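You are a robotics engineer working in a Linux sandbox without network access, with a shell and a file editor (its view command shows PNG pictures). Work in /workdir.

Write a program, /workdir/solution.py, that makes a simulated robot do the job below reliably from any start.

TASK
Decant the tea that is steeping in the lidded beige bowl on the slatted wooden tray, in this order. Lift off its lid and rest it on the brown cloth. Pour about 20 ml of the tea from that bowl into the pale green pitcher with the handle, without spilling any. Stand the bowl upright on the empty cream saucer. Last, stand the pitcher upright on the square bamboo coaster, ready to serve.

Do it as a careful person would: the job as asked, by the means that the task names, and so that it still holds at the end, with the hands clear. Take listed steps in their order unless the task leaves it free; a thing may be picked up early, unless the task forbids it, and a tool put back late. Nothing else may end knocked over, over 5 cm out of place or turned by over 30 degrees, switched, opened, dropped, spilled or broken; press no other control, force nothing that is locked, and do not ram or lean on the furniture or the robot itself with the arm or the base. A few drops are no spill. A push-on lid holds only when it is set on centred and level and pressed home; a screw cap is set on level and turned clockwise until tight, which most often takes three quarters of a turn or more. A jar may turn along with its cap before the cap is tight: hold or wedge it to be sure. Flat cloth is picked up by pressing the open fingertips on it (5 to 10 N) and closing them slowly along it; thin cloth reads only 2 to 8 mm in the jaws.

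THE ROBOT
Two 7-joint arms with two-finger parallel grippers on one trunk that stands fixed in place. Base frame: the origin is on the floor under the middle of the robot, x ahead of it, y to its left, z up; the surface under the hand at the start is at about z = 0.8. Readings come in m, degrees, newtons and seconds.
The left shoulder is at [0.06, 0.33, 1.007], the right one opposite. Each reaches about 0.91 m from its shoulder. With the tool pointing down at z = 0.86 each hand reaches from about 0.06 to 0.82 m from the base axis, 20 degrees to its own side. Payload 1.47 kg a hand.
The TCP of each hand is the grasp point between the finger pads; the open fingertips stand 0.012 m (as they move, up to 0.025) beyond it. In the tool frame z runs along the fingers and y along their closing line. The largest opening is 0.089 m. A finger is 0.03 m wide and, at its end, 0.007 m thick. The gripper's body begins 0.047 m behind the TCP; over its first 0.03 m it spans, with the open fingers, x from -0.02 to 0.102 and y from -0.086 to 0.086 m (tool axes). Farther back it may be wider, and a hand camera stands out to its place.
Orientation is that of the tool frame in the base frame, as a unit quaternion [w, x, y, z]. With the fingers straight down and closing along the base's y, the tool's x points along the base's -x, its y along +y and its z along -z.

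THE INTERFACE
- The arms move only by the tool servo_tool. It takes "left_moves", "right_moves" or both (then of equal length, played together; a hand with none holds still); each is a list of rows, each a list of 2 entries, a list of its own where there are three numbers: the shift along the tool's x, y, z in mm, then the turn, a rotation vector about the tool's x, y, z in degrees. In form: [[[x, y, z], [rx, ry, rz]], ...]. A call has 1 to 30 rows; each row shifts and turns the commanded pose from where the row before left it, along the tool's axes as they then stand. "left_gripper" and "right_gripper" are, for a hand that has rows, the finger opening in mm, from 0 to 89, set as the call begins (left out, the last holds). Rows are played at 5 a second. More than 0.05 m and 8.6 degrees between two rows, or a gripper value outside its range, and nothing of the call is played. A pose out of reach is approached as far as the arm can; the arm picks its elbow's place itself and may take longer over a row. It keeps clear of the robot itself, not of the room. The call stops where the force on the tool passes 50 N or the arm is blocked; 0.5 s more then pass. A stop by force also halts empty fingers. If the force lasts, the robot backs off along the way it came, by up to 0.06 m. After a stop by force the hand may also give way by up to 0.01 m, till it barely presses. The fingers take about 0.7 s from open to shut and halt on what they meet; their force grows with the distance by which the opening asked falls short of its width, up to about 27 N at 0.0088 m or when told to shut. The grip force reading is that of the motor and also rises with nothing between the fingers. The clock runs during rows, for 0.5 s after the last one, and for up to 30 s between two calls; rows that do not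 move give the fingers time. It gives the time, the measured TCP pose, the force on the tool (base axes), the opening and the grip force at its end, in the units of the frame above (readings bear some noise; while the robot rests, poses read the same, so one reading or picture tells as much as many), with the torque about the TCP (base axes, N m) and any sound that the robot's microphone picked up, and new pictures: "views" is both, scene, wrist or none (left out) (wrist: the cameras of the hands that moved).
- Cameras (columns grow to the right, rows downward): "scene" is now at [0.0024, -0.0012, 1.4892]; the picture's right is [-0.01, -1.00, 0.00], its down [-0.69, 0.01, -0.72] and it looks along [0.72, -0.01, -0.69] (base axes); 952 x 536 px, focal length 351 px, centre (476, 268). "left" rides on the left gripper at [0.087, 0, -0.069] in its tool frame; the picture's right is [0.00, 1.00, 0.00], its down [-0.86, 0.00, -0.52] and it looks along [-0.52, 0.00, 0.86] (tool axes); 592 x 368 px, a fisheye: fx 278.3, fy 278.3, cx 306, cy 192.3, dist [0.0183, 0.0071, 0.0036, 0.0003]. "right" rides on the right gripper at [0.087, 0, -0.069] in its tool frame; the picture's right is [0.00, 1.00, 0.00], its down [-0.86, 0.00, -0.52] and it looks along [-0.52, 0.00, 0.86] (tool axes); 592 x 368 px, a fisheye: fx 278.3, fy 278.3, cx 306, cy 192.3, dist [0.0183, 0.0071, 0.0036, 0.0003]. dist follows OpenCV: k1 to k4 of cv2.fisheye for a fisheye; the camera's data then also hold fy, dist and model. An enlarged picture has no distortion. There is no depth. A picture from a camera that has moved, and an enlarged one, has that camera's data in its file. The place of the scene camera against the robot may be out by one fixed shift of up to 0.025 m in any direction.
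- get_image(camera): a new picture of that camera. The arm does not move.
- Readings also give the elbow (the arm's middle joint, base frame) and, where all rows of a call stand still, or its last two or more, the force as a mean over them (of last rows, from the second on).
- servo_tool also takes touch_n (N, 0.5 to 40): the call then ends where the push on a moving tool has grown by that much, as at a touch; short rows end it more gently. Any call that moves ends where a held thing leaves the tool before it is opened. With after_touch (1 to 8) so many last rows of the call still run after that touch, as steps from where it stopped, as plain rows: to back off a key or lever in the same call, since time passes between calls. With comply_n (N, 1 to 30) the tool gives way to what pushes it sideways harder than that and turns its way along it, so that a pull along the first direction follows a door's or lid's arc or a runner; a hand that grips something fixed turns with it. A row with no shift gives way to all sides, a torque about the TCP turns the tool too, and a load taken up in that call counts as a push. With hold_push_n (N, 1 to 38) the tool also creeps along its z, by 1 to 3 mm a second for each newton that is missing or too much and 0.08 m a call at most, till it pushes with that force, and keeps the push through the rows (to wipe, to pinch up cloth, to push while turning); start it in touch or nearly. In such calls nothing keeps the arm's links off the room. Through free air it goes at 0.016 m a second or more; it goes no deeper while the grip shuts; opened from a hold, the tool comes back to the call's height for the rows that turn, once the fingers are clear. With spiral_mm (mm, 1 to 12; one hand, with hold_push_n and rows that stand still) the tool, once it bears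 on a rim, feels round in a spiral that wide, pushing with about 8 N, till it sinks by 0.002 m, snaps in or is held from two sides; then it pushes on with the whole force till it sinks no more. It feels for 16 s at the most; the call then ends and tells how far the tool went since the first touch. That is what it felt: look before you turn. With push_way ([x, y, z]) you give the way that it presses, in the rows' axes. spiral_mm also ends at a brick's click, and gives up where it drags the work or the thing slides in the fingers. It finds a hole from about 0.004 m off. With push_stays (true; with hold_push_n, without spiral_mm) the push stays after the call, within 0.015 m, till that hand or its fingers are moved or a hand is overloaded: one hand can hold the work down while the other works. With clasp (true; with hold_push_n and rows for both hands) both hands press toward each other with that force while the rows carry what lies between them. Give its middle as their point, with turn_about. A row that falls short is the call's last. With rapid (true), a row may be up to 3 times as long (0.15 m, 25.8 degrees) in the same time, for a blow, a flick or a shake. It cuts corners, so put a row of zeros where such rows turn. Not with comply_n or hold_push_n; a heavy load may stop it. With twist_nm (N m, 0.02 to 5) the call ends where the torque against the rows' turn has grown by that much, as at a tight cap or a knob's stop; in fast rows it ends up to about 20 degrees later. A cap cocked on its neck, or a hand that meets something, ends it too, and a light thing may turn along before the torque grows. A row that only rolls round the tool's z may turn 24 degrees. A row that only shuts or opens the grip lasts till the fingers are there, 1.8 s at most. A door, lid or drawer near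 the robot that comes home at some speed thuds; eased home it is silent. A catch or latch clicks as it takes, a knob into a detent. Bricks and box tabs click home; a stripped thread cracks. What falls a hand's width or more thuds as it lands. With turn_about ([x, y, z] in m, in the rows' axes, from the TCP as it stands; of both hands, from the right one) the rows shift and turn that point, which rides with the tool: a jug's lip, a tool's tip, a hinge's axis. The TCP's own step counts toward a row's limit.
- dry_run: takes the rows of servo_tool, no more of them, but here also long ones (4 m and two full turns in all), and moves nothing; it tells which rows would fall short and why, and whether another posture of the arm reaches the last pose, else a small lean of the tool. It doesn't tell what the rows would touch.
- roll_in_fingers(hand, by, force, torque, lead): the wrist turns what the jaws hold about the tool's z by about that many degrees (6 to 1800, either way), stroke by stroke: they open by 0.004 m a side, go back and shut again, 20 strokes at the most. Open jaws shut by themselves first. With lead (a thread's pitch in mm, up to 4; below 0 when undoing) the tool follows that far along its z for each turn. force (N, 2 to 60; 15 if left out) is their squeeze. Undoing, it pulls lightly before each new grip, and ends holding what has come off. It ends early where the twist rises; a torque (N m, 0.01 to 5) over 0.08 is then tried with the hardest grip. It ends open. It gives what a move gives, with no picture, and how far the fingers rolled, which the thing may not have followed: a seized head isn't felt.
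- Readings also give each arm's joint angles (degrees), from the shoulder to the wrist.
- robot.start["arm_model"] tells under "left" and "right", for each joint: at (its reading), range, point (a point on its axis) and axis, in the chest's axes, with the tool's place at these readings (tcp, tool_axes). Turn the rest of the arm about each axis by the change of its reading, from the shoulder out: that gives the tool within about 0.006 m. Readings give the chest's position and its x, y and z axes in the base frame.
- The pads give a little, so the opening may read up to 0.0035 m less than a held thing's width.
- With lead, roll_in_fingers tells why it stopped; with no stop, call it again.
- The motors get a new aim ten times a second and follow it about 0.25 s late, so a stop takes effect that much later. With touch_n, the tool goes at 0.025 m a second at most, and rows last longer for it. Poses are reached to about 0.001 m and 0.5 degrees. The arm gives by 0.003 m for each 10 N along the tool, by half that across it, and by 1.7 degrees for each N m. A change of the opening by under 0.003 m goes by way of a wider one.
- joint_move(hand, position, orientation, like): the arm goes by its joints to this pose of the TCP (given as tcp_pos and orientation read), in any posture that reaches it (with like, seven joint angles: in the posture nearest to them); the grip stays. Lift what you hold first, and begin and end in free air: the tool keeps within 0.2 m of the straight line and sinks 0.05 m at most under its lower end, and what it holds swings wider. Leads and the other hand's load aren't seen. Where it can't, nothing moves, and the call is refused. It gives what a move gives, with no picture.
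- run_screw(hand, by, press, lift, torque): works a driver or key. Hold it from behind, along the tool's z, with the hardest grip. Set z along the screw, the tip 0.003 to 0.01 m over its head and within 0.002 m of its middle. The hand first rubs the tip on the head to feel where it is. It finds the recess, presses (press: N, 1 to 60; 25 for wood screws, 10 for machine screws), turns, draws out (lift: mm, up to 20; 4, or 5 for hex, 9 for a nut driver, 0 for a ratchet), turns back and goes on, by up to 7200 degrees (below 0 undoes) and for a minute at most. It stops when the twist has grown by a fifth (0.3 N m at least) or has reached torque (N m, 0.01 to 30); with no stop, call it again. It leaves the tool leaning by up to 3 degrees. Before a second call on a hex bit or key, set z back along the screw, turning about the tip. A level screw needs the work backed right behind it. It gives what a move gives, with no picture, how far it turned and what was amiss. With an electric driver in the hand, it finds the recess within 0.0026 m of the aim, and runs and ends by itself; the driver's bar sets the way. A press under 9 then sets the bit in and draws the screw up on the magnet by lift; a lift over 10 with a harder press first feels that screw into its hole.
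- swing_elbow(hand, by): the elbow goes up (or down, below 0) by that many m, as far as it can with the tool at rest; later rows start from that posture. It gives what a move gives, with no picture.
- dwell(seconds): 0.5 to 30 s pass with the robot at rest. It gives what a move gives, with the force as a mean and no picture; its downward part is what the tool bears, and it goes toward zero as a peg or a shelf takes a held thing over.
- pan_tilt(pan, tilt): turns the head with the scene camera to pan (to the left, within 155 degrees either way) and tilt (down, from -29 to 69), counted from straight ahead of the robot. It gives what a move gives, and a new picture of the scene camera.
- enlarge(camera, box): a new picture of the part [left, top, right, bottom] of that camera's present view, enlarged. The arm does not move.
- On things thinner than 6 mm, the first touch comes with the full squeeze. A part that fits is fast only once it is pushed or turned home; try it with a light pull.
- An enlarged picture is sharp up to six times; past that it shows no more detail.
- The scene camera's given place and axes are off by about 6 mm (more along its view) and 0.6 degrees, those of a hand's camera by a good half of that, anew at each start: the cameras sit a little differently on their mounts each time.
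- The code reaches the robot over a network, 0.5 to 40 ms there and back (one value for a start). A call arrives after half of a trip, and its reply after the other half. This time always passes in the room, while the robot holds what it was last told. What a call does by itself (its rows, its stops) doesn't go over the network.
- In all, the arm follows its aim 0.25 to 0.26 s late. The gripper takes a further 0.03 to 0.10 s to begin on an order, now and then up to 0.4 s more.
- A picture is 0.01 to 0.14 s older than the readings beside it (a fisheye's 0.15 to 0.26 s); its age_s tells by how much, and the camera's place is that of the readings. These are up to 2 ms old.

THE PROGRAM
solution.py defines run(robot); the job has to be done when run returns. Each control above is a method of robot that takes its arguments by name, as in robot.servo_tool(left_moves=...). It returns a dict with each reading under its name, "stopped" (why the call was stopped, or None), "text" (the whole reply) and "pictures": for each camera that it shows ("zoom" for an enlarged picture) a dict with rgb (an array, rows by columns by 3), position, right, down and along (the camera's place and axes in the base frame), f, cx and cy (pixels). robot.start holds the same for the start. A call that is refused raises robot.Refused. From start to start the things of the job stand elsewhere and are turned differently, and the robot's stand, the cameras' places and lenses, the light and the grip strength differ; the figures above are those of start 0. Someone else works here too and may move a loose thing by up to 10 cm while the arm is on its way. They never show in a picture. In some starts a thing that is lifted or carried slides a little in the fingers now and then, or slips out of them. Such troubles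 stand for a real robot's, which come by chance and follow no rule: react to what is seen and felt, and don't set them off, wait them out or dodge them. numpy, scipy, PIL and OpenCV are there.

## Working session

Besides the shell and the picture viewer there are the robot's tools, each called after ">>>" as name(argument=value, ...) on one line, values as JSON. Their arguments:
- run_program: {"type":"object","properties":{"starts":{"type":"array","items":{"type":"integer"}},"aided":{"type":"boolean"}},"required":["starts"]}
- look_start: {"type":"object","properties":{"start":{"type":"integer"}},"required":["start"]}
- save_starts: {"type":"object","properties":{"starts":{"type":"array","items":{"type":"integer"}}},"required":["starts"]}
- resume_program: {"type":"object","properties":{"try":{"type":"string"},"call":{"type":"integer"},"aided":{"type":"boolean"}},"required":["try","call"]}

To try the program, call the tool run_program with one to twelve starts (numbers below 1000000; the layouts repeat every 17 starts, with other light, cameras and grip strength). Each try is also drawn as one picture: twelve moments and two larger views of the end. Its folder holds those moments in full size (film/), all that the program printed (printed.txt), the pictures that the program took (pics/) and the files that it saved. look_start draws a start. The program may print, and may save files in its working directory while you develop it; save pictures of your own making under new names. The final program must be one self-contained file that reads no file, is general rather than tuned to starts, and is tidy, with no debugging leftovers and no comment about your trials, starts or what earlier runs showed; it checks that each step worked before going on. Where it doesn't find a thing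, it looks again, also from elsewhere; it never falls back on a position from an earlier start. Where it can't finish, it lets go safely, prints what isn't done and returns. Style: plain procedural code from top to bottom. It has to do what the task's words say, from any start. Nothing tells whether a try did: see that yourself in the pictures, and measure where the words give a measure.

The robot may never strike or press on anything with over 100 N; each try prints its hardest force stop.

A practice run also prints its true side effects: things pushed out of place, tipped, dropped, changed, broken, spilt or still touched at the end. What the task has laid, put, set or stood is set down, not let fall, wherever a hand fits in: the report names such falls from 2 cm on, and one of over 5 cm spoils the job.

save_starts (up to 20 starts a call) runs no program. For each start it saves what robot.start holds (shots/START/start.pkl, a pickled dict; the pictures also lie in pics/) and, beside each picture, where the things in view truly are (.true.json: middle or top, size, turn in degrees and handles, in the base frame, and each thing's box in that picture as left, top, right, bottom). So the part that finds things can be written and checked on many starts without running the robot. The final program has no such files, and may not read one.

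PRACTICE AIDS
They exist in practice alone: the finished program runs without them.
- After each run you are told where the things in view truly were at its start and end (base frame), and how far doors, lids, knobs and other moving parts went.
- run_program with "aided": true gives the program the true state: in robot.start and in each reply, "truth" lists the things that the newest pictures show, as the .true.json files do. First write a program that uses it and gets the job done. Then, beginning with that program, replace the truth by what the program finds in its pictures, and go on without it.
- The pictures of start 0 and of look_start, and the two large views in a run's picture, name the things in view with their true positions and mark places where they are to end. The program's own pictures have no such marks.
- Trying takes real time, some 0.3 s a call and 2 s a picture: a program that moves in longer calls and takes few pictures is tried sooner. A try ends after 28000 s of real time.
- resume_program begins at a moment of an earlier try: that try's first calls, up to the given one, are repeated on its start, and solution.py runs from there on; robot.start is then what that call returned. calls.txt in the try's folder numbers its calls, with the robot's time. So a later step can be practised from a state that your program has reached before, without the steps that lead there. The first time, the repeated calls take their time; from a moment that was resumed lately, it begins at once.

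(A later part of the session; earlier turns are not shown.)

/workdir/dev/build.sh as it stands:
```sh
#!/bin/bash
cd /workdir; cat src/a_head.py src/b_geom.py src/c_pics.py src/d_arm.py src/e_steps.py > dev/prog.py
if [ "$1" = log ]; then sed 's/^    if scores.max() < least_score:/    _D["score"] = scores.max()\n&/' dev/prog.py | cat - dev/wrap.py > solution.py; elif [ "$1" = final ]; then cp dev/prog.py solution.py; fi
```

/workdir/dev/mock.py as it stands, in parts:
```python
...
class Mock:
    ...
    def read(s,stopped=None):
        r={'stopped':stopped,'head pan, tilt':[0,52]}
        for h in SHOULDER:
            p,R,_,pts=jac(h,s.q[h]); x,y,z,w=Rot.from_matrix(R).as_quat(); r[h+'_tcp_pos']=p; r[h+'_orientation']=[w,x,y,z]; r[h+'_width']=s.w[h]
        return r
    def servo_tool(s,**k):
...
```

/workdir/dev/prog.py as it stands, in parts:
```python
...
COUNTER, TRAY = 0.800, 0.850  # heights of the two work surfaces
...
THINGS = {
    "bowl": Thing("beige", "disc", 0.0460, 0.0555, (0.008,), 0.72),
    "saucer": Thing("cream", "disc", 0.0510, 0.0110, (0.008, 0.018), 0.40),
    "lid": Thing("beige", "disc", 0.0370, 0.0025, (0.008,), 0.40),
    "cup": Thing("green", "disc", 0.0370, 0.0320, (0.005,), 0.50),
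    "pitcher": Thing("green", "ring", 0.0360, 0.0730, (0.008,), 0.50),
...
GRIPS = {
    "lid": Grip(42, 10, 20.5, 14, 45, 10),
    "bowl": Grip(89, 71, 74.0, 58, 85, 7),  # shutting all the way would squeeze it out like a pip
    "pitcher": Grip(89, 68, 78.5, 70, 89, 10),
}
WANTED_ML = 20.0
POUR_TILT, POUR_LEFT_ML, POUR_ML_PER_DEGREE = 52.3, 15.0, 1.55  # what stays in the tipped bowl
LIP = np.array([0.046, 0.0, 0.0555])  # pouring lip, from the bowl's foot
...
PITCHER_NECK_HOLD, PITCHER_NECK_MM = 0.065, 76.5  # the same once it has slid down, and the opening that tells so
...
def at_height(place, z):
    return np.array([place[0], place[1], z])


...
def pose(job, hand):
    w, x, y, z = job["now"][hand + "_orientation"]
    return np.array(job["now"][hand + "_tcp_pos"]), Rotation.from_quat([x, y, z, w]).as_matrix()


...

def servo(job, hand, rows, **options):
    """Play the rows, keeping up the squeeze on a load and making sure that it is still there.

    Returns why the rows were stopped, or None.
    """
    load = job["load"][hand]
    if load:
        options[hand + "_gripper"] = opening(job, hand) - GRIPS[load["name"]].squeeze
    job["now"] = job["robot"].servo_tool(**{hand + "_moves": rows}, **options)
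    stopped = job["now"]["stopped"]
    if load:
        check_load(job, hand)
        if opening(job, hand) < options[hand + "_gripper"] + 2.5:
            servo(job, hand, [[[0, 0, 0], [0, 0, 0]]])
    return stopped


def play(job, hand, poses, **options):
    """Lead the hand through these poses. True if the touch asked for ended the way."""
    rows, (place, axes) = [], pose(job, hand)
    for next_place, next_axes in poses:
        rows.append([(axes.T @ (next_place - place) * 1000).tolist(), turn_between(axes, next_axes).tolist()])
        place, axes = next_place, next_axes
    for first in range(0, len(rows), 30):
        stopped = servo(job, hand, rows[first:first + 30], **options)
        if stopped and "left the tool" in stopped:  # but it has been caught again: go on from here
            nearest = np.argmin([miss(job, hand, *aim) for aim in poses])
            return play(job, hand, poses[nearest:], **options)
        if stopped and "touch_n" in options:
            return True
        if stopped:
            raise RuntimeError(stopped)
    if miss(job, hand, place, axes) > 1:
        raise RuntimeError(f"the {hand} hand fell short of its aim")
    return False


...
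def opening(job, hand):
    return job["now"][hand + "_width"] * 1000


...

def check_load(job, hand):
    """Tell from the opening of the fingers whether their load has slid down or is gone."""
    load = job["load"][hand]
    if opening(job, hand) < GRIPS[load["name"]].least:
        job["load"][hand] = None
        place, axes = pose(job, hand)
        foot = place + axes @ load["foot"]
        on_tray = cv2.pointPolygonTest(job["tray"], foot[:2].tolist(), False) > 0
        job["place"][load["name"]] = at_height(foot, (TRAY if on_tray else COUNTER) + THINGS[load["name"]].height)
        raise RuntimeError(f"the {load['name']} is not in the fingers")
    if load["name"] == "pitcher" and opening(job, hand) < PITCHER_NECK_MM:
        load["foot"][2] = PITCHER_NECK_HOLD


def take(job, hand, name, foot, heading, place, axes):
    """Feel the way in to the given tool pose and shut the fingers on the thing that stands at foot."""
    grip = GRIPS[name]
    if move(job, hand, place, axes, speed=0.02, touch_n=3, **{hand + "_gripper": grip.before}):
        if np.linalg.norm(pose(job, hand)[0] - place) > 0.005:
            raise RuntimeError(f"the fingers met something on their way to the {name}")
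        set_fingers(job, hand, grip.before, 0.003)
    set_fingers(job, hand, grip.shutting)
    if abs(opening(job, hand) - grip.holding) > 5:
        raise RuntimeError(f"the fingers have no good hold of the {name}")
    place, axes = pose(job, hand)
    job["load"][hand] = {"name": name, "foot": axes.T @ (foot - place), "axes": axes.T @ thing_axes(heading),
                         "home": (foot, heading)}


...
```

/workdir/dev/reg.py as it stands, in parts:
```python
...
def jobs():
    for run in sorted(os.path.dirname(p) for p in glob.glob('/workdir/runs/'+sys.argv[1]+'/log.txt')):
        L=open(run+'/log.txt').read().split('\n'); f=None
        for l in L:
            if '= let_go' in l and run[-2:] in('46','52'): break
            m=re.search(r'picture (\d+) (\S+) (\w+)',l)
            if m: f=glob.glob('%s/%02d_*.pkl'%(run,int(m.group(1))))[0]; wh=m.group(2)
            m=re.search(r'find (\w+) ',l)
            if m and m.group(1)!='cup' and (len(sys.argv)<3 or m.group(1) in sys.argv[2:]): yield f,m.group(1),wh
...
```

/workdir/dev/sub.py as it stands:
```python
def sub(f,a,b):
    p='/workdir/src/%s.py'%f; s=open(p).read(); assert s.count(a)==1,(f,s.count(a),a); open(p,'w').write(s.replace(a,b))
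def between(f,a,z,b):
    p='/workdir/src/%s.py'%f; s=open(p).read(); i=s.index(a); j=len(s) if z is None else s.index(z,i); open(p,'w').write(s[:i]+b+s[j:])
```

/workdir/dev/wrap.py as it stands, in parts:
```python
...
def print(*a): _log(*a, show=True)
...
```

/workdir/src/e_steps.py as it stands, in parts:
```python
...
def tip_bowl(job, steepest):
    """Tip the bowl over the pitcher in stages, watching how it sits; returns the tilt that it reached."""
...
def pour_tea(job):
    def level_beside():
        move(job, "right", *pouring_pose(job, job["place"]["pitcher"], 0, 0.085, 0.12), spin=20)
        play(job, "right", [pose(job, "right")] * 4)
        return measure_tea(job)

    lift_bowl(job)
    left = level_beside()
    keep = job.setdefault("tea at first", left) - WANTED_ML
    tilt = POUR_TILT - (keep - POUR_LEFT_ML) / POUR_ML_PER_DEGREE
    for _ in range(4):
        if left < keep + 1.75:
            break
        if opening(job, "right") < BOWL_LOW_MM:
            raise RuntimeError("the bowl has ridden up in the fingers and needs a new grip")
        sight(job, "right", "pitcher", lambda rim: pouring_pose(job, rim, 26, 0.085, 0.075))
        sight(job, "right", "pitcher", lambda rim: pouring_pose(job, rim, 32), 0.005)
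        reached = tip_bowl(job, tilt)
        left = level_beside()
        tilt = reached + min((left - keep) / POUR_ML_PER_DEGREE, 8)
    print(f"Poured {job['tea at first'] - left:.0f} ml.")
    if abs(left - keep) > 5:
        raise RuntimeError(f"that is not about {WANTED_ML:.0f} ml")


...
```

```bash
cd /workdir && cat >> dev/reg.py <<'EOF'
    if os.environ.get('V'):
        for f,n,wh,cam,out in sorted(R,key=lambda r:r[4][1][0])[:int(os.environ['V'])]: print(f[14:],n,wh,np.round(out[1],2).tolist())
        print('worst errors')
        for f,n,wh,cam,out in sorted([r for r in R if r[3]!='scene'],key=lambda r:-r[4][1][2])[:int(os.environ['V'])]: print(f[14:],n,wh,np.round(out[1],2).tolist())
EOF
sed -i "s/if '= let_go' in l and run\[-2:\] in('46','52'): break/if '= let_go' in l and run[-11:] in('022_start46','021_start52','026_start61','026_start62','026_start63','032_start62'): break/" dev/reg.py; V=10 python dev/reg.py '0[23]*' pitcher
```

```text
pitcher look_round scene          42 min 0.71 med 0.79 2nd 0.29 err 30.7 | min 0.71 med 0.79 2nd 0.29 err 30.7 | min 0.71 med 0.79 2nd 0.29 err 30.7 026_start66/03_
pitcher pour_tea right           102 min 0.59 med 0.93 2nd 0.52 err  7.9 | min 0.59 med 0.93 2nd 0.52 err  7.9 | min 0.59 med 0.93 2nd 0.52 err  7.9 026_start62/17_
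pitcher pour_tea scene             1 min 0.57 med 0.57 2nd 0.22 err  9.9 | min 0.57 med 0.57 2nd 0.22 err  9.9 | min 0.57 med 0.57 2nd 0.22 err  9.9 026_start62/18_
pitcher stand_pitcher right      101 min 0.62 med 0.79 2nd 0.23 err  2.9 | min 0.62 med 0.79 2nd 0.23 err  2.9 | min 0.62 med 0.79 2nd 0.23 err  2.9 021_start51/27_
026_start62/18_pour_tea.pkl pitcher pour_tea/sight/search/picture [0.57, 0.22, 9.92]
026_start62/17_pour_tea.pkl pitcher pour_tea/sight/picture [0.59, 0.04, 1.24]
021_start51/27_stand_pitcher.pkl pitcher stand_pitcher/sight/picture [0.62, 0.13, 2.03]
026_start60/34_stand_pitcher.pkl pitcher stand_pitcher/sight/picture [0.66, 0.18, 1.85]
021_start48/33_stand_pitcher.pkl pitcher stand_pitcher/sight/picture [0.69, 0.13, 1.16]
026_start65/28_stand_pitcher.pkl pitcher stand_pitcher/sight/picture [0.69, 0.13, 1.01]
022_start47/39_stand_pitcher.pkl pitcher stand_pitcher/sight/picture [0.69, 0.12, 1.85]
021_start53/29_stand_pitcher.pkl pitcher stand_pitcher/sight/picture [0.69, 0.16, 1.12]
020_start36/28_stand_pitcher.pkl pitcher stand_pitcher/sight/picture [0.7, 0.16, 2.0]
021_start43/49_stand_pitcher.pkl pitcher stand_pitcher/sight/picture [0.7, 0.13, 1.72]
worst errors
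021_start46/17_pour_tea.pkl pitcher pour_tea/sight/picture [0.91, 0.42, 7.88]
022_start54/17_pour_tea.pkl pitcher pour_tea/sight/picture [0.85, 0.03, 3.43]
026_start54/17_pour_tea.pkl pitcher pour_tea/sight/picture [0.89, 0.04, 3.32]
032_start54/17_pour_tea.pkl pitcher pour_tea/sight/picture [0.88, 0.04, 3.27]
026_start54/23_pour_tea.pkl pitcher pour_tea/sight/picture [0.87, 0.04, 3.11]
021_start45/15_pour_tea.pkl pitcher pour_tea/sight/picture [0.97, 0.33, 2.89]
021_start43/46_stand_pitcher.pkl pitcher stand_pitcher/sight/picture [0.71, 0.19, 2.86]
021_start43/39_stand_pitcher.pkl pitcher stand_pitcher/sight/picture [0.72, 0.22, 2.85]
021_start43/26_stand_pitcher.pkl pitcher stand_pitcher/sight/picture [0.73, 0.21, 2.83]
032_start54/16_pour_tea.pkl pitcher pour_tea/sight/picture [0.93, 0.38, 2.77]
```

```bash
cd /workdir && python - <<'EOF'
exec(open('/workdir/dev/sub.py').read())
between('d_arm','def servo(job','def play(job','''def servo(job, hand, rows, **options):
    """Play the rows and make sure that a load is still held firmly. Returns why they were stopped, or None."""
    job["now"] = job["robot"].servo_tool(**{hand + "_moves": rows}, **options)
    stopped = job["now"]["stopped"]
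    if job["load"][hand]:
        check_load(job, hand)
    return stopped


''')
between('d_arm','def check_load(job','def take(job','''def check_load(job, hand):
    """Tell from the opening of the fingers whether their load has slid or is gone, and keep up the squeeze."""
    load = job["load"][hand]
    name, width = load["name"], opening(job, hand)
    if width < GRIPS[name].least:
        job["load"][hand] = None
        place, axes = pose(job, hand)
        foot = place + axes @ load["foot"]
        on_tray = cv2.pointPolygonTest(job["tray"], foot[:2].tolist(), False) > 0
        job["place"][name] = at_height(foot, (TRAY if on_tray else COUNTER) + THINGS[name].height)
        raise RuntimeError(f"the {name} is not in the fingers")
    if name == "pitcher" and width < PITCHER_NECK_MM:
        load["foot"][2] = PITCHER_NECK_HOLD
    if width - load["asked"] < GRIPS[name].squeeze - 1.5:
        load["asked"] = width - GRIPS[name].squeeze
        servo(job, hand, [[[0, 0, 0], [0, 0, 0]]] * 2, **{hand + "_gripper": load["asked"]})


''')
sub('d_arm','''                         "home": (foot, heading)}
''','''                         "home": (foot, heading), "asked": grip.shutting}
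    check_load(job, hand)
''')
sub('e_steps','''    tilt = POUR_TILT - (keep - POUR_LEFT_ML) / POUR_ML_PER_DEGREE
    for _ in range(4):
        if left < keep + 1.75:
''','''    job.setdefault("tilt", POUR_TILT - (keep - POUR_LEFT_ML) / POUR_ML_PER_DEGREE)
    for _ in range(4):
        if left < keep + 2.2:
''')
sub('e_steps','''        reached = tip_bowl(job, tilt)
        left = level_beside()
        tilt = reached + min((left - keep) / POUR_ML_PER_DEGREE, 8)
''','''        reached = tip_bowl(job, job["tilt"])
        left = level_beside()
        job["tilt"] = reached + min((left - keep) / POUR_ML_PER_DEGREE, 8)
''')
sub('a_head','= 52.3, 15.0, 1.55','= 52.5, 15.0, 1.55')
EOF
grep -n "tea " runs/032_start62/log.txt | head -3; sed -n '/^def tip_bowl/,/^def stand_bowl/p' src/e_steps.py; dev/build.sh log
```

```text
74:82.4 pour_tea r [463.3, -250.2, 962.6] [-10.0, 3.0, -9.0, 131.0, 61.0, 86.0, -139.0] [0.0, 0.2, -0.4] 0.073 20.3  
76:83.7 pour_tea r [463.4, -250.0, 962.3] [-10.0, 3.0, -9.0, 131.0, 61.0, 86.0, -139.0] [0.5, -0.2, -1.9] 0.073 20.2  
81:83.7    tea 35.25
def tip_bowl(job, steepest):
    """Tip the bowl over the pitcher in stages, watching how it sits; returns the tilt that it reached."""
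    rim, tilt = job["place"]["pitcher"], 32.0
    for stage, rests in (steepest - 9, 0), (steepest - 3, 0), (steepest, 12):
        if opening(job, "right") < BOWL_LOW_MM - 2:
            break
        tilts = [*np.linspace(tilt, stage, int(abs(stage - tilt)) + 2)[1:]] + [stage] * (rests + 1)
        play(job, "right", [pouring_pose(job, rim, t) for t in tilts])
        picture(job, "right")
        tilt = np.degrees(np.arccos(pose(job, "right")[1][2] @ job["load"]["right"]["axes"][:, 2]))
    play(job, "right", [pouring_pose(job, rim, t) for t in [*np.linspace(tilt, 32, 9)[1:], 32, 32, 32]])
    return tilt


def pour_tea(job):
    def level_beside():
        move(job, "right", *pouring_pose(job, job["place"]["pitcher"], 0, 0.085, 0.12), spin=20)
        play(job, "right", [pose(job, "right")] * 4)
        return measure_tea(job)

    lift_bowl(job)
    left = level_beside()
    keep = job.setdefault("tea at first", left) - WANTED_ML
    job.setdefault("tilt", POUR_TILT - (keep - POUR_LEFT_ML) / POUR_ML_PER_DEGREE)
    for _ in range(4):
        if left < keep + 2.2:
            break
        if opening(job, "right") < BOWL_LOW_MM:
            raise RuntimeError("the bowl has ridden up in the fingers and needs a new grip")
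        sight(job, "right", "pitcher", lambda rim: pouring_pose(job, rim, 26, 0.085, 0.075))
        sight(job, "right", "pitcher", lambda rim: pouring_pose(job, rim, 32), 0.005)
        reached = tip_bowl(job, job["tilt"])
        left = level_beside()
        job["tilt"] = reached + min((left - keep) / POUR_ML_PER_DEGREE, 8)
    print(f"Poured {job['tea at first'] - left:.0f} ml.")
    if abs(left - keep) > 5:
        raise RuntimeError(f"that is not about {WANTED_ML:.0f} ml")


def stand_bowl(job):
```

>>> run_program(starts=[61,62,55,56,67,68,69,70], aided=true)

```text
start 61: the program ran to its end; ended at 179 s after 96 calls; force stops 0; side effects: none; picture: runs/035_start61/film.png
truly, at the start (base frame, m): gaiwan lid middle [0.674, -0.227, 0.909], turned -90.0 degrees; tea cloth middle [0.563, 0.232, 0.803]; gaiwan bowl middle [0.674, -0.227, 0.878], turned -90.0 degrees; tea pitcher middle [0.392, 0.028, 0.837], turned -98.0 degrees; gaiwan saucer middle [0.756, -0.203, 0.857], turned -90.0 degrees; bamboo coaster middle [0.472, -0.278, 0.804], turned 43.0 degrees; third tassel lock tip middle [0.536, -0.226, 0.842], turned to 0.1 degrees (shut -80.0, open 80.0); fourth tassel lock tip middle [0.538, -0.234, 0.842], turned to 0.0 degrees (shut -80.0, open 80.0); fifth tassel lock tip middle [0.538, -0.241, 0.84], turned to 0.0 degrees (shut -80.0, open 80.0); second tassel lock tip middle [0.537, -0.219, 0.843], turned to 0.1 degrees (shut -80.0, open 80.0); fourth tassel lock middle [0.568, -0.237, 0.858], turned to -0.1 degrees (shut -80.0, open 80.0); first tassel lock tip middle [0.535, -0.211, 0.841], turned to 1.1 degrees (shut -80.0, open 80.0); third tassel lock middle [0.568, -0.232, 0.858], turned to -0.1 degrees (shut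 -80.0, open 80.0); fifth tassel lock middle [0.568, -0.241, 0.857], turned to -0.1 degrees (shut -80.0, open 80.0); second tassel lock middle [0.569, -0.228, 0.858], turned to -0.1 degrees (shut -80.0, open 80.0); first tassel lock middle [0.569, -0.223, 0.857], turned to -0.1 degrees (shut -80.0, open 80.0)
truly, at the end (base frame, m): gaiwan lid middle [0.565, 0.234, 0.816], turned -51.0 degrees; tea cloth middle [0.563, 0.232, 0.803]; gaiwan bowl middle [0.758, -0.202, 0.882], turned -100.0 degrees; tea pitcher middle [0.475, -0.285, 0.841], turned -76.0 degrees; gaiwan saucer middle [0.756, -0.203, 0.857], turned -90.0 degrees; bamboo coaster middle [0.472, -0.278, 0.804], turned 43.0 degrees; fifth tassel lock middle [0.568, -0.241, 0.857], turned to -0.3 degrees (shut -80.0, open 80.0); fourth tassel lock middle [0.568, -0.237, 0.858], turned to -0.4 degrees (shut -80.0, open 80.0); third tassel lock middle [0.568, -0.232, 0.858], turned to -0.4 degrees (shut -80.0, open 80.0); second tassel lock middle [0.569, -0.228, 0.858], turned to -0.3 degrees (shut -80.0, open 80.0); tassel middle [0.595, -0.239, 0.858], turned to 0.2 degrees (shut -70.0, open 70.0); first tassel lock middle [0.569, -0.223, 0.857], turned to -0.3 degrees (shut -80.0, open 80.0); fifth tassel lock tip middle [0.538, -0.241, 0.841], turned to -0.0 degrees (shut -80.0, open 80.0); tea scale tare button middle [0.502, 0.465, 0.819], slid to -0.0 (shut 0.0, open 0.002); fourth tassel lock tip middle [0.538, -0.234, 0.842], turned to -0.0 degrees (shut -80.0, open 80.0); third tassel lock tip middle [0.536, -0.226, 0.842], turned to 0.2 degrees (shut -80.0, open 80.0)
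truly, parts that move: third tassel lock tip turns from -80 (shut) to 80 (open) degrees: 0.1 at the start, 0.1 to 0.2 on the way, 0.2 at the end; fourth tassel lock tip turns from -80 (shut) to 80 (open) degrees: 0 at the start, 0 to 0 on the way, -0 at the end; fifth tassel lock tip turns from -80 (shut) to 80 (open) degrees: 0 at the start, 0 to 0 on the way, -0 at the end; second tassel lock tip turns from -80 (shut) to 80 (open) degrees: 0.1 at the start, 0.1 to 0.2 on the way, 0.2 at the end; fourth tassel lock turns from -80 (shut) to 80 (open) degrees: -0.1 at the start, -0.4 to -0.1 on the way, -0.4 at the end; first tassel lock tip turns from -80 (shut) to 80 (open) degrees: 1.1 at the start, 1.1 to 1.3 on the way, 1.3 at the end; third tassel lock turns from -80 (shut) to 80 (open) degrees: -0.1 at the start, -0.4 to -0.1 on the way, -0.4 at the end; fifth tassel lock turns from -80 (shut) to 80 (open) degrees: -0.1 at the start, -0.3 to -0.1 on the way, -0.3 at the end
107 Poured 21 ml.
179 The tea is decanted and ready to serve.

start 62: the program ran to its end; ended at 221 s after 122 calls; force stops 0; side effects: none; picture: runs/035_start62/film.png
truly, at the start (base frame, m): gaiwan lid middle [0.674, -0.177, 0.909], turned -90.0 degrees; tea cloth middle [0.563, 0.282, 0.803]; gaiwan bowl middle [0.674, -0.177, 0.878], turned -90.0 degrees; tea pitcher middle [0.444, -0.098, 0.837], turned 175.0 degrees; gaiwan saucer middle [0.756, -0.153, 0.857], turned -90.0 degrees; bamboo coaster middle [0.326, -0.238, 0.804], turned 73.0 degrees; fifth tassel lock tip middle [0.538, -0.191, 0.84], turned to 0.0 degrees (shut -80.0, open 80.0); fourth tassel lock tip middle [0.538, -0.184, 0.842], turned to 0.0 degrees (shut -80.0, open 80.0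); third tassel lock tip middle [0.536, -0.176, 0.842], turned to 0.1 degrees (shut -80.0, open 80.0); fifth tassel lock middle [0.568, -0.191, 0.857], turned to -0.1 degrees (shut -80.0, open 80.0); fourth tassel lock middle [0.568, -0.187, 0.858], turned to -0.1 degrees (shut -80.0, open 80.0); second tassel lock tip middle [0.537, -0.169, 0.843], turned to 0.1 degrees (shut -80.0, open 80.0); third tassel lock middle [0.568, -0.182, 0.858], turned to -0.1 degrees (shut -80.0, open 80.0); first tassel lock tip middle [0.535, -0.161, 0.841], turned to 1.1 degrees (shut -80.0, open 80.0); first tassel lock middle [0.569, -0.173, 0.857], turned to -0.1 degrees (shut -80.0, open 80.0); tassel middle [0.595, -0.189, 0.858], turned to 0.0 degrees (shut -70.0, open 70.0)
truly, at the end (base frame, m): gaiwan lid middle [0.564, 0.285, 0.816], turned -52.0 degrees; tea cloth middle [0.563, 0.282, 0.803]; gaiwan bowl middle [0.757, -0.154, 0.882], turned -97.0 degrees; tea pitcher middle [0.318, -0.225, 0.841], turned 119.0 degrees; gaiwan saucer middle [0.756, -0.152, 0.857], turned -90.0 degrees; bamboo coaster middle [0.326, -0.238, 0.804], turned 73.0 degrees; fifth tassel lock middle [0.568, -0.191, 0.857], turned to -0.4 degrees (shut -80.0, open 80.0); fourth tassel lock middle [0.568, -0.187, 0.858], turned to -0.4 degrees (shut -80.0, open 80.0); third tassel lock middle [0.568, -0.182, 0.858], turned to -0.4 degrees (shut -80.0, open 80.0); tea scale tare button middle [0.502, 0.515, 0.819], slid to -0.0 (shut 0.0, open 0.002); second tassel lock middle [0.569, -0.178, 0.858], turned to -0.4 degrees (shut -80.0, open 80.0); tassel middle [0.595, -0.189, 0.858], turned to 0.2 degrees (shut -70.0, open 70.0); first tassel lock middle [0.569, -0.173, 0.857], turned to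 -0.4 degrees (shut -80.0, open 80.0); fifth tassel lock tip middle [0.538, -0.191, 0.841], turned to -0.0 degrees (shut -80.0, open 80.0); fourth tassel lock tip middle [0.538, -0.184, 0.842], turned to -0.1 degrees (shut -80.0, open 80.0); tea spoon middle [0.56, 0.43, 0.807], turned -4.0 degrees
truly, parts that move: fifth tassel lock tip turns from -80 (shut) to 80 (open) degrees: 0 at the start, 0 to 0 on the way, -0 at the end; fourth tassel lock tip turns from -80 (shut) to 80 (open) degrees: 0 at the start, -0.1 to 0 on the way, -0.1 at the end; third tassel lock tip turns from -80 (shut) to 80 (open) degrees: 0.1 at the start, 0.1 to 0.3 on the way, 0.3 at the end; fifth tassel lock turns from -80 (shut) to 80 (open) degrees: -0.1 at the start, -0.4 to -0.1 on the way, -0.4 at the end; fourth tassel lock turns from -80 (shut) to 80 (open) degrees: -0.1 at the start, -0.4 to -0.1 on the way, -0.4 at the end; second tassel lock tip turns from -80 (shut) to 80 (open) degrees: 0.1 at the start, 0.1 to 0.3 on the way, 0.3 at the end; third tassel lock turns from -80 (shut) to 80 (open) degrees: -0.1 at the start, -0.4 to -0.1 on the way, -0.4 at the end; first tassel lock tip turns from -80 (shut) to 80 (open) degrees: 1.1 at the start, 1.1 to 1.5 on the way, 1.5 at the end
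38 STOP rest_lid/lift_lid/shift stopped in row 8 (right hand): the held thing left the tool; the commanded pose is now the measured one
38 rest_lid: the lid is not in the fingers
60 rest_lid: the lid is not in the fingers
146 SLID bowl [5.0, -1.0, 12.0] [10.0, -1.0, 14.0] 32
151 Poured 18 ml.
221 The tea is decanted and ready to serve.

start 55: the program ran to its end; ended at 185 s after 100 calls; force stops 0; side effects: none; picture: runs/035_start55/film.png
truly, at the start (base frame, m): gaiwan lid middle [0.674, -0.227, 0.909], turned -90.0 degrees; tea cloth middle [0.563, 0.232, 0.803]; gaiwan bowl middle [0.674, -0.227, 0.878], turned -90.0 degrees; tea pitcher middle [0.291, 0.133, 0.837], turned -107.0 degrees; gaiwan saucer middle [0.756, -0.203, 0.857], turned -90.0 degrees; bamboo coaster middle [0.426, -0.178, 0.804], turned 30.0 degrees; yellow paper sheet middle [0.585, -0.57, 0.8]; burgundy satin cord middle [0.592, -0.578, 0.802]
truly, at the end (base frame, m): gaiwan lid middle [0.56, 0.234, 0.816], turned -53.0 degrees; tea cloth middle [0.562, 0.231, 0.803]; gaiwan bowl middle [0.756, -0.2, 0.882], turned -99.0 degrees; tea pitcher middle [0.43, -0.19, 0.841], turned -69.0 degrees; gaiwan saucer middle [0.755, -0.202, 0.857], turned -90.0 degrees; bamboo coaster middle [0.426, -0.178, 0.804], turned 30.0 degrees; fifth tassel lock middle [0.568, -0.241, 0.857], turned to -0.3 degrees (shut -80.0, open 80.0); fourth tassel lock middle [0.568, -0.237, 0.858], turned to -0.3 degrees (shut -80.0, open 80.0); third tassel lock middle [0.568, -0.232, 0.858], turned to -0.3 degrees (shut -80.0, open 80.0); second tassel lock middle [0.569, -0.228, 0.858], turned to -0.3 degrees (shut -80.0, open 80.0); tassel middle [0.595, -0.239, 0.858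], turned to 0.2 degrees (shut -70.0, open 70.0); first tassel lock middle [0.569, -0.223, 0.857], turned to -0.3 degrees (shut -80.0, open 80.0); fifth tassel lock tip middle [0.538, -0.241, 0.841], turned to -0.0 degrees (shut -80.0, open 80.0); fourth tassel lock tip middle [0.538, -0.234, 0.842], turned to -0.0 degrees (shut -80.0, open 80.0); tea scale tare button middle [0.502, 0.465, 0.819], slid to -0.0 (shut 0.0, open 0.002); third tassel lock tip middle [0.536, -0.226, 0.842], turned to 0.2 degrees (shut -80.0, open 80.0)
truly, parts that move: tea scale tare button slides from 0 (shut) to 2 (open) mm: -0 at the start, -0 to -0 on the way, -0 at the end; fifth tassel lock turns from -80 (shut) to 80 (open) degrees: -0.1 at the start, -0.3 to -0.1 on the way, -0.3 at the end; fourth tassel lock turns from -80 (shut) to 80 (open) degrees: -0.1 at the start, -0.3 to -0.1 on the way, -0.3 at the end; third tassel lock turns from -80 (shut) to 80 (open) degrees: -0.1 at the start, -0.3 to -0.1 on the way, -0.3 at the end; second tassel lock turns from -80 (shut) to 80 (open) degrees: -0.1 at the start, -0.3 to -0.1 on the way, -0.3 at the end; tassel turns from -70 (shut) to 70 (open) degrees: 0 at the start, 0 to 0.2 on the way, 0.2 at the end; first tassel lock turns from -80 (shut) to 80 (open) degrees: -0.1 at the start, -0.3 to -0.1 on the way, -0.3 at the end; fifth tassel lock tip turns from -80 (shut) to 80 (open) degrees: 0 at the start, 0 to 0 on the way, -0 at the end
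42 SLID lid [-16.0, 0.0, 26.0] [-19.0, 0.0, 24.0] 4
110 Poured 20 ml.
116 SLID bowl [6.0, 0.0, 13.0] [10.0, 0.0, 15.0] 2
185 The tea is decanted and ready to serve.

start 56: the program ran to its end; ended at 181 s after 98 calls; force stops 0; side effects: none; picture: runs/035_start56/film.png
truly, at the start (base frame, m): gaiwan lid middle [0.674, -0.176, 0.909], turned -90.0 degrees; tea cloth middle [0.563, 0.282, 0.803]; gaiwan bowl middle [0.674, -0.176, 0.878], turned -90.0 degrees; tea pitcher middle [0.458, -0.267, 0.837], turned 177.0 degrees; gaiwan saucer middle [0.756, -0.152, 0.857], turned -90.0 degrees; bamboo coaster middle [0.273, -0.329, 0.804], turned -156.0 degrees; tea cup middle [0.61, -0.005, 0.866], turned -90.0 degrees; first tassel lock tip middle [0.535, -0.161, 0.841], turned to 1.1 degrees (shut -80.0, open 80.0); second tassel lock tip middle [0.537, -0.169, 0.843], turned to 0.1 degrees (shut -80.0, open 80.0); third tassel lock tip middle [0.536, -0.176, 0.842], turned to 0.1 degrees (shut -80.0, open 80.0); tea cup middle [0.635, -0.111, 0.866], turned -90.0 degrees; first tassel lock middle [0.569, -0.173, 0.857], turned to -0.1 degrees (shut -80.0, open 80.0); second tassel lock middle [0.569, -0.177, 0.858], turned to -0.1 degrees (shut -80.0, open 80.0); green leaf middle [0.681, 0.027, 0.851], turned -90.0 degrees; third tassel lock middle [0.568, -0.182, 0.858], turned to -0.1 degrees (shut -80.0, open 80.0); fourth tassel lock tip middle [0.539, -0.183, 0.842], turned to 0.0 degrees (shut -80.0, open 80.0)
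truly, at the end (base frame, m): gaiwan lid middle [0.562, 0.286, 0.816], turned -53.0 degrees; tea cloth middle [0.563, 0.282, 0.803]; gaiwan bowl middle [0.756, -0.15, 0.882], turned -95.0 degrees; tea pitcher middle [0.273, -0.327, 0.841], turned 106.0 degrees; gaiwan saucer middle [0.754, -0.152, 0.857], turned -89.0 degrees; bamboo coaster middle [0.273, -0.329, 0.804], turned -156.0 degrees; fifth tassel lock middle [0.568, -0.191, 0.857], turned to -0.3 degrees (shut -80.0, open 80.0); fourth tassel lock middle [0.568, -0.187, 0.858], turned to -0.4 degrees (shut -80.0, open 80.0); third tassel lock middle [0.568, -0.182, 0.858], turned to -0.4 degrees (shut -80.0, open 80.0); tea scale tare button middle [0.502, 0.515, 0.819], slid to -0.0 (shut 0.0, open 0.002); second tassel lock middle [0.569, -0.177, 0.858], turned to -0.3 degrees (shut -80.0, open 80.0); tassel middle [0.595, -0.189, 0.858], turned to 0.2 degrees (shut -70.0, open 70.0); first tassel lock middle [0.569, -0.173, 0.857], turned to -0.3 degrees (shut -80.0, open 80.0); fifth tassel lock tip middle [0.538, -0.191, 0.841], turned to -0.0 degrees (shut -80.0, open 80.0); fourth tassel lock tip middle [0.538, -0.183, 0.842], turned to -0.0 degrees (shut -80.0, open 80.0); tea spoon middle [0.56, 0.43, 0.807], turned -4.0 degrees
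truly, parts that move: first tassel lock tip turns from -80 (shut) to 80 (open) degrees: 1.1 at the start, 1.1 to 1.3 on the way, 1.3 at the end; second tassel lock tip turns from -80 (shut) to 80 (open) degrees: 0.1 at the start, 0.1 to 0.2 on the way, 0.2 at the end; third tassel lock tip turns from -80 (shut) to 80 (open) degrees: 0.1 at the start, 0.1 to 0.2 on the way, 0.2 at the end; first tassel lock turns from -80 (shut) to 80 (open) degrees: -0.1 at the start, -0.3 to -0.1 on the way, -0.3 at the end; second tassel lock turns from -80 (shut) to 80 (open) degrees: -0.1 at the start, -0.3 to -0.1 on the way, -0.3 at the end; third tassel lock turns from -80 (shut) to 80 (open) degrees: -0.1 at the start, -0.4 to -0.1 on the way, -0.4 at the end; fourth tassel lock tip turns from -80 (shut) to 80 (open) degrees: 0 at the start, 0 to 0 on the way, -0 at the end; tea scale tare button slides from 0 (shut) to 2 (open) mm: -0 at the start, -0 to -0 on the way, -0 at the end
110 Poured 21 ml.
114 SLID bowl [4.0, 1.0, 14.0] [8.0, -1.0, 15.0] 2
160 SLID pitcher [-13.0, -1.0, -2.0] [-1.0, 3.0, 12.0] 3
181 The tea is decanted and ready to serve.

start 67: the program ran to its end; ended at 352 s after 197 calls; force stops 0; side effects: spilled 10 ml or g; spilled 10 ml, and the words allow no drop; something was spilt; picture: runs/035_start67/film.png
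truly, at the start (base frame, m): gaiwan lid middle [0.674, -0.177, 0.909], turned -90.0 degrees; tea cloth middle [0.563, 0.282, 0.803]; gaiwan bowl middle [0.674, -0.177, 0.878], turned -90.0 degrees; tea pitcher middle [0.356, 0.202, 0.837], turned -109.0 degrees; gaiwan saucer middle [0.756, -0.153, 0.857], turned -90.0 degrees; bamboo coaster middle [0.298, -0.08, 0.804], turned 23.0 degrees; filigree pendant middle [0.542, -0.526, 0.801], turned -52.0 degrees; yellow paper sheet middle [0.585, -0.52, 0.8]; burgundy satin cord middle [0.592, -0.528, 0.802]; tea cup middle [0.61, -0.005, 0.866], turned -90.0 degrees; tea drawer middle [0.418, 0.3, 0.694], slid to 0.0 (shut 0.0, open 0.32); knotting board middle [0.6, -0.795, 0.811], turned -90.0 degrees
truly, at the end (base frame, m): gaiwan lid middle [0.563, 0.286, 0.816], turned -53.0 degrees; tea cloth middle [0.563, 0.282, 0.803]; gaiwan bowl middle [0.754, -0.154, 0.882], turned -68.0 degrees; tea pitcher middle [0.308, -0.09, 0.841], turned -47.0 degrees; gaiwan saucer middle [0.756, -0.153, 0.857], turned -90.0 degrees; bamboo coaster middle [0.298, -0.08, 0.804], turned 23.0 degrees; fifth tassel lock tip middle [0.54, -0.269, 0.849], turned to -17.5 degrees (shut -80.0, open 80.0); fifth tassel lock middle [0.57, -0.252, 0.858], turned to -3.5 degrees (shut -80.0, open 80.0); fourth tassel lock middle [0.568, -0.248, 0.858], turned to -1.2 degrees (shut -80.0, open 80.0); third tassel lock middle [0.566, -0.244, 0.858], turned to -1.2 degrees (shut -80.0, open 80.0); second tassel lock middle [0.564, -0.24, 0.858], turned to -1.1 degrees (shut -80.0, open 80.0); first tassel lock middle [0.562, -0.236, 0.857], turned to -0.8 degrees (shut -80.0, open 80.0); fourth tassel lock tip middle [0.541, -0.26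, 0.842], turned to -0.4 degrees (shut -80.0, open 80.0); third tassel lock tip middle [0.535, -0.255, 0.842], turned to 2.0 degrees (shut -80.0, open 80.0); second tassel lock tip middle [0.533, -0.248, 0.842], turned to 1.6 degrees (shut -80.0, open 80.0); tassel middle [0.593, -0.237, 0.858], turned to 0.5 degrees (shut -70.0, open 70.0)
truly, parts that move: tea drawer slides from 0 (shut) to 320 (open) mm: 0 at the start, 0 to 0 on the way, 0 at the end; tea scale tare button slides from 0 (shut) to 2 (open) mm: -0 at the start, -0 to -0 on the way, -0 at the end; fifth tassel lock turns from -80 (shut) to 80 (open) degrees: -0.1 at the start, -3.5 to -0.1 on the way, -3.5 at the end; fourth tassel lock turns from -80 (shut) to 80 (open) degrees: -0.1 at the start, -1.2 to -0.1 on the way, -1.2 at the end; third tassel lock turns from -80 (shut) to 80 (open) degrees: -0.1 at the start, -1.8 to -0.1 on the way, -1.2 at the end; second tassel lock turns from -80 (shut) to 80 (open) degrees: -0.1 at the start, -2.2 to -0.1 on the way, -1.1 at the end; tassel turns from -70 (shut) to 70 (open) degrees: 0 at the start, 0 to 2.8 on the way, 0.5 at the end; first tassel lock turns from -80 (shut) to 80 (open) degrees: -0.1 at the start, -2.4 to -0.1 on the way, -0.8 at the end
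86 SLID bowl [7.0, -1.0, 12.0] [11.0, 0.0, 12.0] 2
88 pour_tea: the bowl has ridden up in the fingers and needs a new grip
92 STOP let_go stopped in row 10 (right hand): the held thing left the tool; the commanded pose is now the measured one
92 SLID bowl [11.0, 0.0, 13.0] [15.0, 0.0, 16.0] 4
141 SLID bowl [6.0, -1.0, 12.0] [12.0, 0.0, 13.0] 2
144 pour_tea: the bowl has ridden up in the fingers and needs a new grip
239 Poured 22 ml.
243 STOP stand_bowl stopped in row 16 (right hand): the held thing left the tool; the commanded pose is now the measured one
243 SLID bowl [8.0, 0.0, 16.0] [8.0, -1.0, 20.0] 22
244 SLID bowl [8.0, -1.0, 20.0] [11.0, 0.0, 23.0] 25
246 STOP stand_bowl/check_load/check_load stopped in row 2 (right hand): the held thing left the tool; the commanded pose is now the measured one
246 SLID bowl [11.0, 0.0, 23.0] [-85.0, -4.0, 23.0] 3
247 stand_bowl: the bowl is not in the fingers
283 SLID bowl [5.0, 0.0, 8.0] [9.0, 0.0, 9.0] 32
287 SLID bowl [10.0, 1.0, 9.0] [14.0, 0.0, 10.0] 1
296 MOVED bowl [0.755, -0.153, 0.889] [0.754, -0.153, 0.885] 2
352 The tea is decanted and ready to serve.

start 68: the program ran to its end; ended at 359 s after 282 calls; force stops 0; side effects: gaiwan tipped; picture: runs/035_start68/film.png
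truly, at the start (base frame, m): gaiwan lid middle [0.674, -0.177, 0.909], turned -90.0 degrees; tea cloth middle [0.563, 0.282, 0.803]; gaiwan bowl middle [0.674, -0.177, 0.878], turned -90.0 degrees; tea pitcher middle [0.37, -0.004, 0.837], turned 112.0 degrees; gaiwan saucer middle [0.756, -0.153, 0.857], turned -90.0 degrees; bamboo coaster middle [0.407, -0.232, 0.804], turned 33.0 degrees; tea cup middle [0.61, -0.005, 0.866], turned -90.0 degrees; third tassel lock tip middle [0.536, -0.176, 0.842], turned to 0.1 degrees (shut -80.0, open 80.0); second tassel lock tip middle [0.537, -0.169, 0.843], turned to 0.1 degrees (shut -80.0, open 80.0); first tassel lock tip middle [0.535, -0.161, 0.841], turned to 1.1 degrees (shut -80.0, open 80.0); fourth tassel lock tip middle [0.538, -0.184, 0.842], turned to 0.0 degrees (shut -80.0, open 80.0); fifth tassel lock tip middle [0.538, -0.191, 0.84], turned to 0.0 degrees (shut -80.0, open 80.0); third tassel lock middle [0.568, -0.182, 0.858], turned to -0.1 degrees (shut -80.0, open 80.0); second tassel lock middle [0.569, -0.178, 0.858], turned to -0.1 degrees (shut -80.0, open 80.0); fifth tassel lock middle [0.568, -0.191, 0.857], turned to -0.1 degrees (shut -80.0, open 80.0); first tassel lock middle [0.569, -0.173, 0.857], turned to -0.1 degrees (shut -80.0, open 80.0)
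truly, at the end (base frame, m): gaiwan lid middle [0.563, 0.285, 0.816], turned -53.0 degrees; tea cloth middle [0.563, 0.282, 0.803]; gaiwan bowl middle [0.383, -0.035, 0.9], turned -7.0 degrees; tea pitcher middle [0.37, -0.004, 0.837], turned 112.0 degrees; gaiwan saucer middle [0.756, -0.153, 0.857], turned -90.0 degrees; bamboo coaster middle [0.407, -0.232, 0.804], turned 33.0 degrees; fifth tassel lock middle [0.568, -0.191, 0.857], turned to -0.5 degrees (shut -80.0, open 80.0); fourth tassel lock middle [0.568, -0.187, 0.858], turned to -0.6 degrees (shut -80.0, open 80.0); third tassel lock middle [0.568, -0.182, 0.858], turned to -0.6 degrees (shut -80.0, open 80.0); tea scale tare button middle [0.502, 0.515, 0.819], slid to -0.0 (shut 0.0, open 0.002); second tassel lock middle [0.569, -0.178, 0.858], turned to -0.5 degrees (shut -80.0, open 80.0); tassel middle [0.595, -0.189, 0.858], turned to 0.3 degrees (shut -70.0, open 70.0); first tassel lock middle [0.569, -0.173, 0.857], turned to -0.5 degrees (shut -80.0, open 80.0); fifth tassel lock tip middle [0.538, -0.191, 0.841], turned to -0.1 degrees (shut -80.0, open 80.0); fourth tassel lock tip middle [0.538, -0.184, 0.842], turned to -0.1 degrees (shut -80.0, open 80.0); tea spoon middle [0.56, 0.43, 0.807], turned -4.0 degrees
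truly, parts that move: third tassel lock tip turns from -80 (shut) to 80 (open) degrees: 0.1 at the start, 0.1 to 0.3 on the way, 0.3 at the end; second tassel lock tip turns from -80 (shut) to 80 (open) degrees: 0.1 at the start, 0.1 to 0.3 on the way, 0.3 at the end; first tassel lock tip turns from -80 (shut) to 80 (open) degrees: 1.1 at the start, 1.1 to 1.7 on the way, 1.7 at the end; fourth tassel lock tip turns from -80 (shut) to 80 (open) degrees: 0 at the start, -0.1 to 0 on the way, -0.1 at the end; fifth tassel lock tip turns from -80 (shut) to 80 (open) degrees: 0 at the start, -0.1 to 0 on the way, -0.1 at the end; third tassel lock turns from -80 (shut) to 80 (open) degrees: -0.1 at the start, -0.6 to -0.1 on the way, -0.6 at the end; second tassel lock turns from -80 (shut) to 80 (open) degrees: -0.1 at the start, -0.5 to -0.1 on the way, -0.5 at the end; fifth tassel lock turns from -80 (shut) to 80 (open) degrees: -0.1 at the start, -0.5 to -0.1 on the way, -0.5 at the end
78 SLID bowl [11.0, 0.0, 15.0] [15.0, 0.0, 15.0] 3
80 SLID bowl [15.0, 0.0, 15.0] [19.0, 0.0, 17.0] 4
89 pour_tea: the bowl has ridden up in the fingers and needs a new grip
158 SLID bowl [10.0, 0.0, 15.0] [15.0, 0.0, 18.0] 54
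159 STOP pour_tea/tip_bowl/check_load stopped in row 2 (right hand): the held thing left the tool; the commanded pose is now the measured one
159 SLID bowl [15.0, 0.0, 18.0] [41.0, 3.0, 43.0] 76
160 pour_tea: the bowl is not in the fingers
204 pour_tea: can't get a steady view of the bowl
255 pour_tea: can't get a steady view of the bowl
310 pour_tea: can't get a steady view of the bowl
354 pour_tea: can't see the bowl
359 Not done: tea in the pitcher, bowl on the saucer, pitcher on the coaster.

start 69: the program ran to its end; ended at 184 s after 100 calls; force stops 0; side effects: none; picture: runs/035_start69/film.png
truly, at the start (base frame, m): gaiwan lid middle [0.674, -0.177, 0.909], turned -90.0 degrees; tea cloth middle [0.563, 0.282, 0.803]; gaiwan bowl middle [0.674, -0.177, 0.878], turned -90.0 degrees; tea pitcher middle [0.406, 0.113, 0.837], turned 78.0 degrees; gaiwan saucer middle [0.768, -0.155, 0.857], turned -11.0 degrees; bamboo coaster middle [0.235, -0.218, 0.804], turned 5.0 degrees; third tassel lock tip middle [0.536, -0.176, 0.842], turned to 0.1 degrees (shut -80.0, open 80.0); second tassel lock tip middle [0.537, -0.169, 0.843], turned to 0.1 degrees (shut -80.0, open 80.0); first tassel lock tip middle [0.535, -0.161, 0.841], turned to 1.1 degrees (shut -80.0, open 80.0); fourth tassel lock tip middle [0.538, -0.184, 0.842], turned to 0.0 degrees (shut -80.0, open 80.0); fifth tassel lock tip middle [0.538, -0.191, 0.84], turned to 0.0 degrees (shut -80.0, open 80.0); third tassel lock middle [0.568, -0.182, 0.858], turned to -0.1 degrees (shut -80.0, open 80.0); fourth tassel lock middle [0.568, -0.187, 0.858], turned to -0.1 degrees (shut -80.0, open 80.0); fifth tassel lock middle [0.568, -0.191, 0.857], turned to -0.1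 degrees (shut -80.0, open 80.0); second tassel lock middle [0.569, -0.178, 0.858], turned to -0.1 degrees (shut -80.0, open 80.0); first tassel lock middle [0.569, -0.173, 0.857], turned to -0.1 degrees (shut -80.0, open 80.0)
truly, at the end (base frame, m): gaiwan lid middle [0.563, 0.287, 0.816], turned -54.0 degrees; tea cloth middle [0.563, 0.282, 0.803]; gaiwan bowl middle [0.766, -0.156, 0.882], turned -91.0 degrees; tea pitcher middle [0.226, -0.205, 0.841], turned 120.0 degrees; gaiwan saucer middle [0.768, -0.155, 0.857], turned -11.0 degrees; bamboo coaster middle [0.235, -0.218, 0.804], turned 5.0 degrees; fifth tassel lock middle [0.568, -0.191, 0.857], turned to -1.3 degrees (shut -80.0, open 80.0); fourth tassel lock middle [0.568, -0.187, 0.858], turned to -1.4 degrees (shut -80.0, open 80.0); third tassel lock middle [0.568, -0.182, 0.858], turned to -1.4 degrees (shut -80.0, open 80.0); tea scale tare button middle [0.502, 0.515, 0.819], slid to -0.0 (shut 0.0, open 0.002); second tassel lock middle [0.568, -0.178, 0.858], turned to -1.3 degrees (shut -80.0, open 80.0); tassel middle [0.594, -0.189, 0.858], turned to 0.9 degrees (shut -70.0, open 70.0); fifth tassel lock tip middle [0.537, -0.191, 0.841], turned to -0.3 degrees (shut -80.0, open 80.0); first tassel lock middle [0.569, -0.173, 0.857], turned to -1.2 degrees (shut -80.0, open 80.0); fourth tassel lock tip middle [0.538, -0.184, 0.842], turned to -0.3 degrees (shut -80.0, open 80.0); tea spoon middle [0.56, 0.43, 0.807], turned -4.0 degrees
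truly, parts that move: third tassel lock tip turns from -80 (shut) to 80 (open) degrees: 0.1 at the start, 0.1 to 0.4 on the way, 0.4 at the end; second tassel lock tip turns from -80 (shut) to 80 (open) degrees: 0.1 at the start, 0.1 to 0.3 on the way, 0.3 at the end; first tassel lock tip turns from -80 (shut) to 80 (open) degrees: 1.1 at the start, 1.1 to 2 on the way, 2 at the end; fourth tassel lock tip turns from -80 (shut) to 80 (open) degrees: 0 at the start, -0.3 to 0 on the way, -0.3 at the end; fifth tassel lock tip turns from -80 (shut) to 80 (open) degrees: 0 at the start, -0.3 to 0 on the way, -0.3 at the end; third tassel lock turns from -80 (shut) to 80 (open) degrees: -0.1 at the start, -1.4 to -0.1 on the way, -1.4 at the end; fourth tassel lock turns from -80 (shut) to 80 (open) degrees: -0.1 at the start, -1.4 to -0.1 on the way, -1.4 at the end; fifth tassel lock turns from -80 (shut) to 80 (open) degrees: -0.1 at the start, -1.3 to -0.1 on the way, -1.3 at the end
85 SLID bowl [3.0, 0.0, 14.0] [9.0, 0.0, 15.0] 3
110 Poured 20 ml.
120 SLID bowl [8.0, -1.0, 14.0] [15.0, 0.0, 16.0] 2
184 The tea is decanted and ready to serve.

start 70: the program ran to its end; ended at 182 s after 98 calls; force stops 0; side effects: none; picture: runs/035_start70/film.png
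truly, at the start (base frame, m): gaiwan lid middle [0.674, -0.177, 0.909], turned -90.0 degrees; tea cloth middle [0.563, 0.282, 0.803]; gaiwan bowl middle [0.674, -0.177, 0.878], turned -90.0 degrees; tea pitcher middle [0.258, 0.004, 0.837], turned 138.0 degrees; gaiwan saucer middle [0.756, -0.153, 0.857], turned -90.0 degrees; bamboo coaster middle [0.442, -0.126, 0.804], turned 131.0 degrees; third tassel lock tip middle [0.536, -0.176, 0.842], turned to 0.1 degrees (shut -80.0, open 80.0); second tassel lock tip middle [0.537, -0.169, 0.843], turned to 0.1 degrees (shut -80.0, open 80.0); fourth tassel lock tip middle [0.538, -0.184, 0.842], turned to 0.0 degrees (shut -80.0, open 80.0); first tassel lock tip middle [0.535, -0.161, 0.841], turned to 1.1 degrees (shut -80.0, open 80.0); fifth tassel lock tip middle [0.538, -0.191, 0.84], turned to 0.0 degrees (shut -80.0, open 80.0); third tassel lock middle [0.568, -0.182, 0.858], turned to -0.1 degrees (shut -80.0, open 80.0); tea cup middle [0.61, -0.005, 0.866], turned -90.0 degrees; fifth tassel lock middle [0.568, -0.191, 0.857], turned to -0.1 degrees (shut -80.0, open 80.0); second tassel lock middle [0.569, -0.178, 0.858], turned to -0.1 degrees (shut -80.0, open 80.0); first tassel lock middle [0.569, -0.173, 0.857], turned to -0.1 degrees (shut -80.0, open 80.0)
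truly, at the end (base frame, m): gaiwan lid middle [0.564, 0.284, 0.816], turned -53.0 degrees; tea cloth middle [0.563, 0.282, 0.803]; gaiwan bowl middle [0.755, -0.152, 0.882], turned -97.0 degrees; tea pitcher middle [0.433, -0.114, 0.841], turned 125.0 degrees; gaiwan saucer middle [0.755, -0.152, 0.857], turned -90.0 degrees; bamboo coaster middle [0.442, -0.126, 0.804], turned 131.0 degrees; fifth tassel lock middle [0.568, -0.191, 0.857], turned to -0.4 degrees (shut -80.0, open 80.0); fourth tassel lock middle [0.568, -0.187, 0.858], turned to -0.5 degrees (shut -80.0, open 80.0); third tassel lock middle [0.568, -0.182, 0.858], turned to -0.5 degrees (shut -80.0, open 80.0); tea scale tare button middle [0.502, 0.515, 0.819], slid to -0.0 (shut 0.0, open 0.002); second tassel lock middle [0.569, -0.178, 0.858], turned to -0.5 degrees (shut -80.0, open 80.0); tassel middle [0.595, -0.189, 0.858], turned to 0.3 degrees (shut -70.0, open 70.0); first tassel lock middle [0.569, -0.173, 0.857], turned to -0.4 degrees (shut -80.0, open 80.0); fifth tassel lock tip middle [0.538, -0.191, 0.841], turned to -0.0 degrees (shut -80.0, open 80.0); fourth tassel lock tip middle [0.538, -0.184, 0.842], turned to -0.0 degrees (shut -80.0, open 80.0); tea spoon middle [0.56, 0.43, 0.807], turned -4.0 degrees
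truly, parts that move: third tassel lock tip turns from -80 (shut) to 80 (open) degrees: 0.1 at the start, 0.1 to 0.2 on the way, 0.2 at the end; second tassel lock tip turns from -80 (shut) to 80 (open) degrees: 0.1 at the start, 0.1 to 0.2 on the way, 0.2 at the end; fourth tassel lock tip turns from -80 (shut) to 80 (open) degrees: 0 at the start, 0 to 0 on the way, -0 at the end; first tassel lock tip turns from -80 (shut) to 80 (open) degrees: 1.1 at the start, 1.1 to 1.3 on the way, 1.3 at the end; fifth tassel lock tip turns from -80 (shut) to 80 (open) degrees: 0 at the start, 0 to 0 on the way, -0 at the end; third tassel lock turns from -80 (shut) to 80 (open) degrees: -0.1 at the start, -0.5 to -0.1 on the way, -0.5 at the end; fifth tassel lock turns from -80 (shut) to 80 (open) degrees: -0.1 at the start, -0.4 to -0.1 on the way, -0.4 at the end; second tassel lock turns from -80 (shut) to 80 (open) degrees: -0.1 at the start, -0.5 to -0.1 on the way, -0.5 at the end
88 SLID bowl [6.0, 0.0, 14.0] [8.0, 0.0, 16.0] 27
109 Poured 20 ml.
182 The tea is decanted and ready to serve.
```

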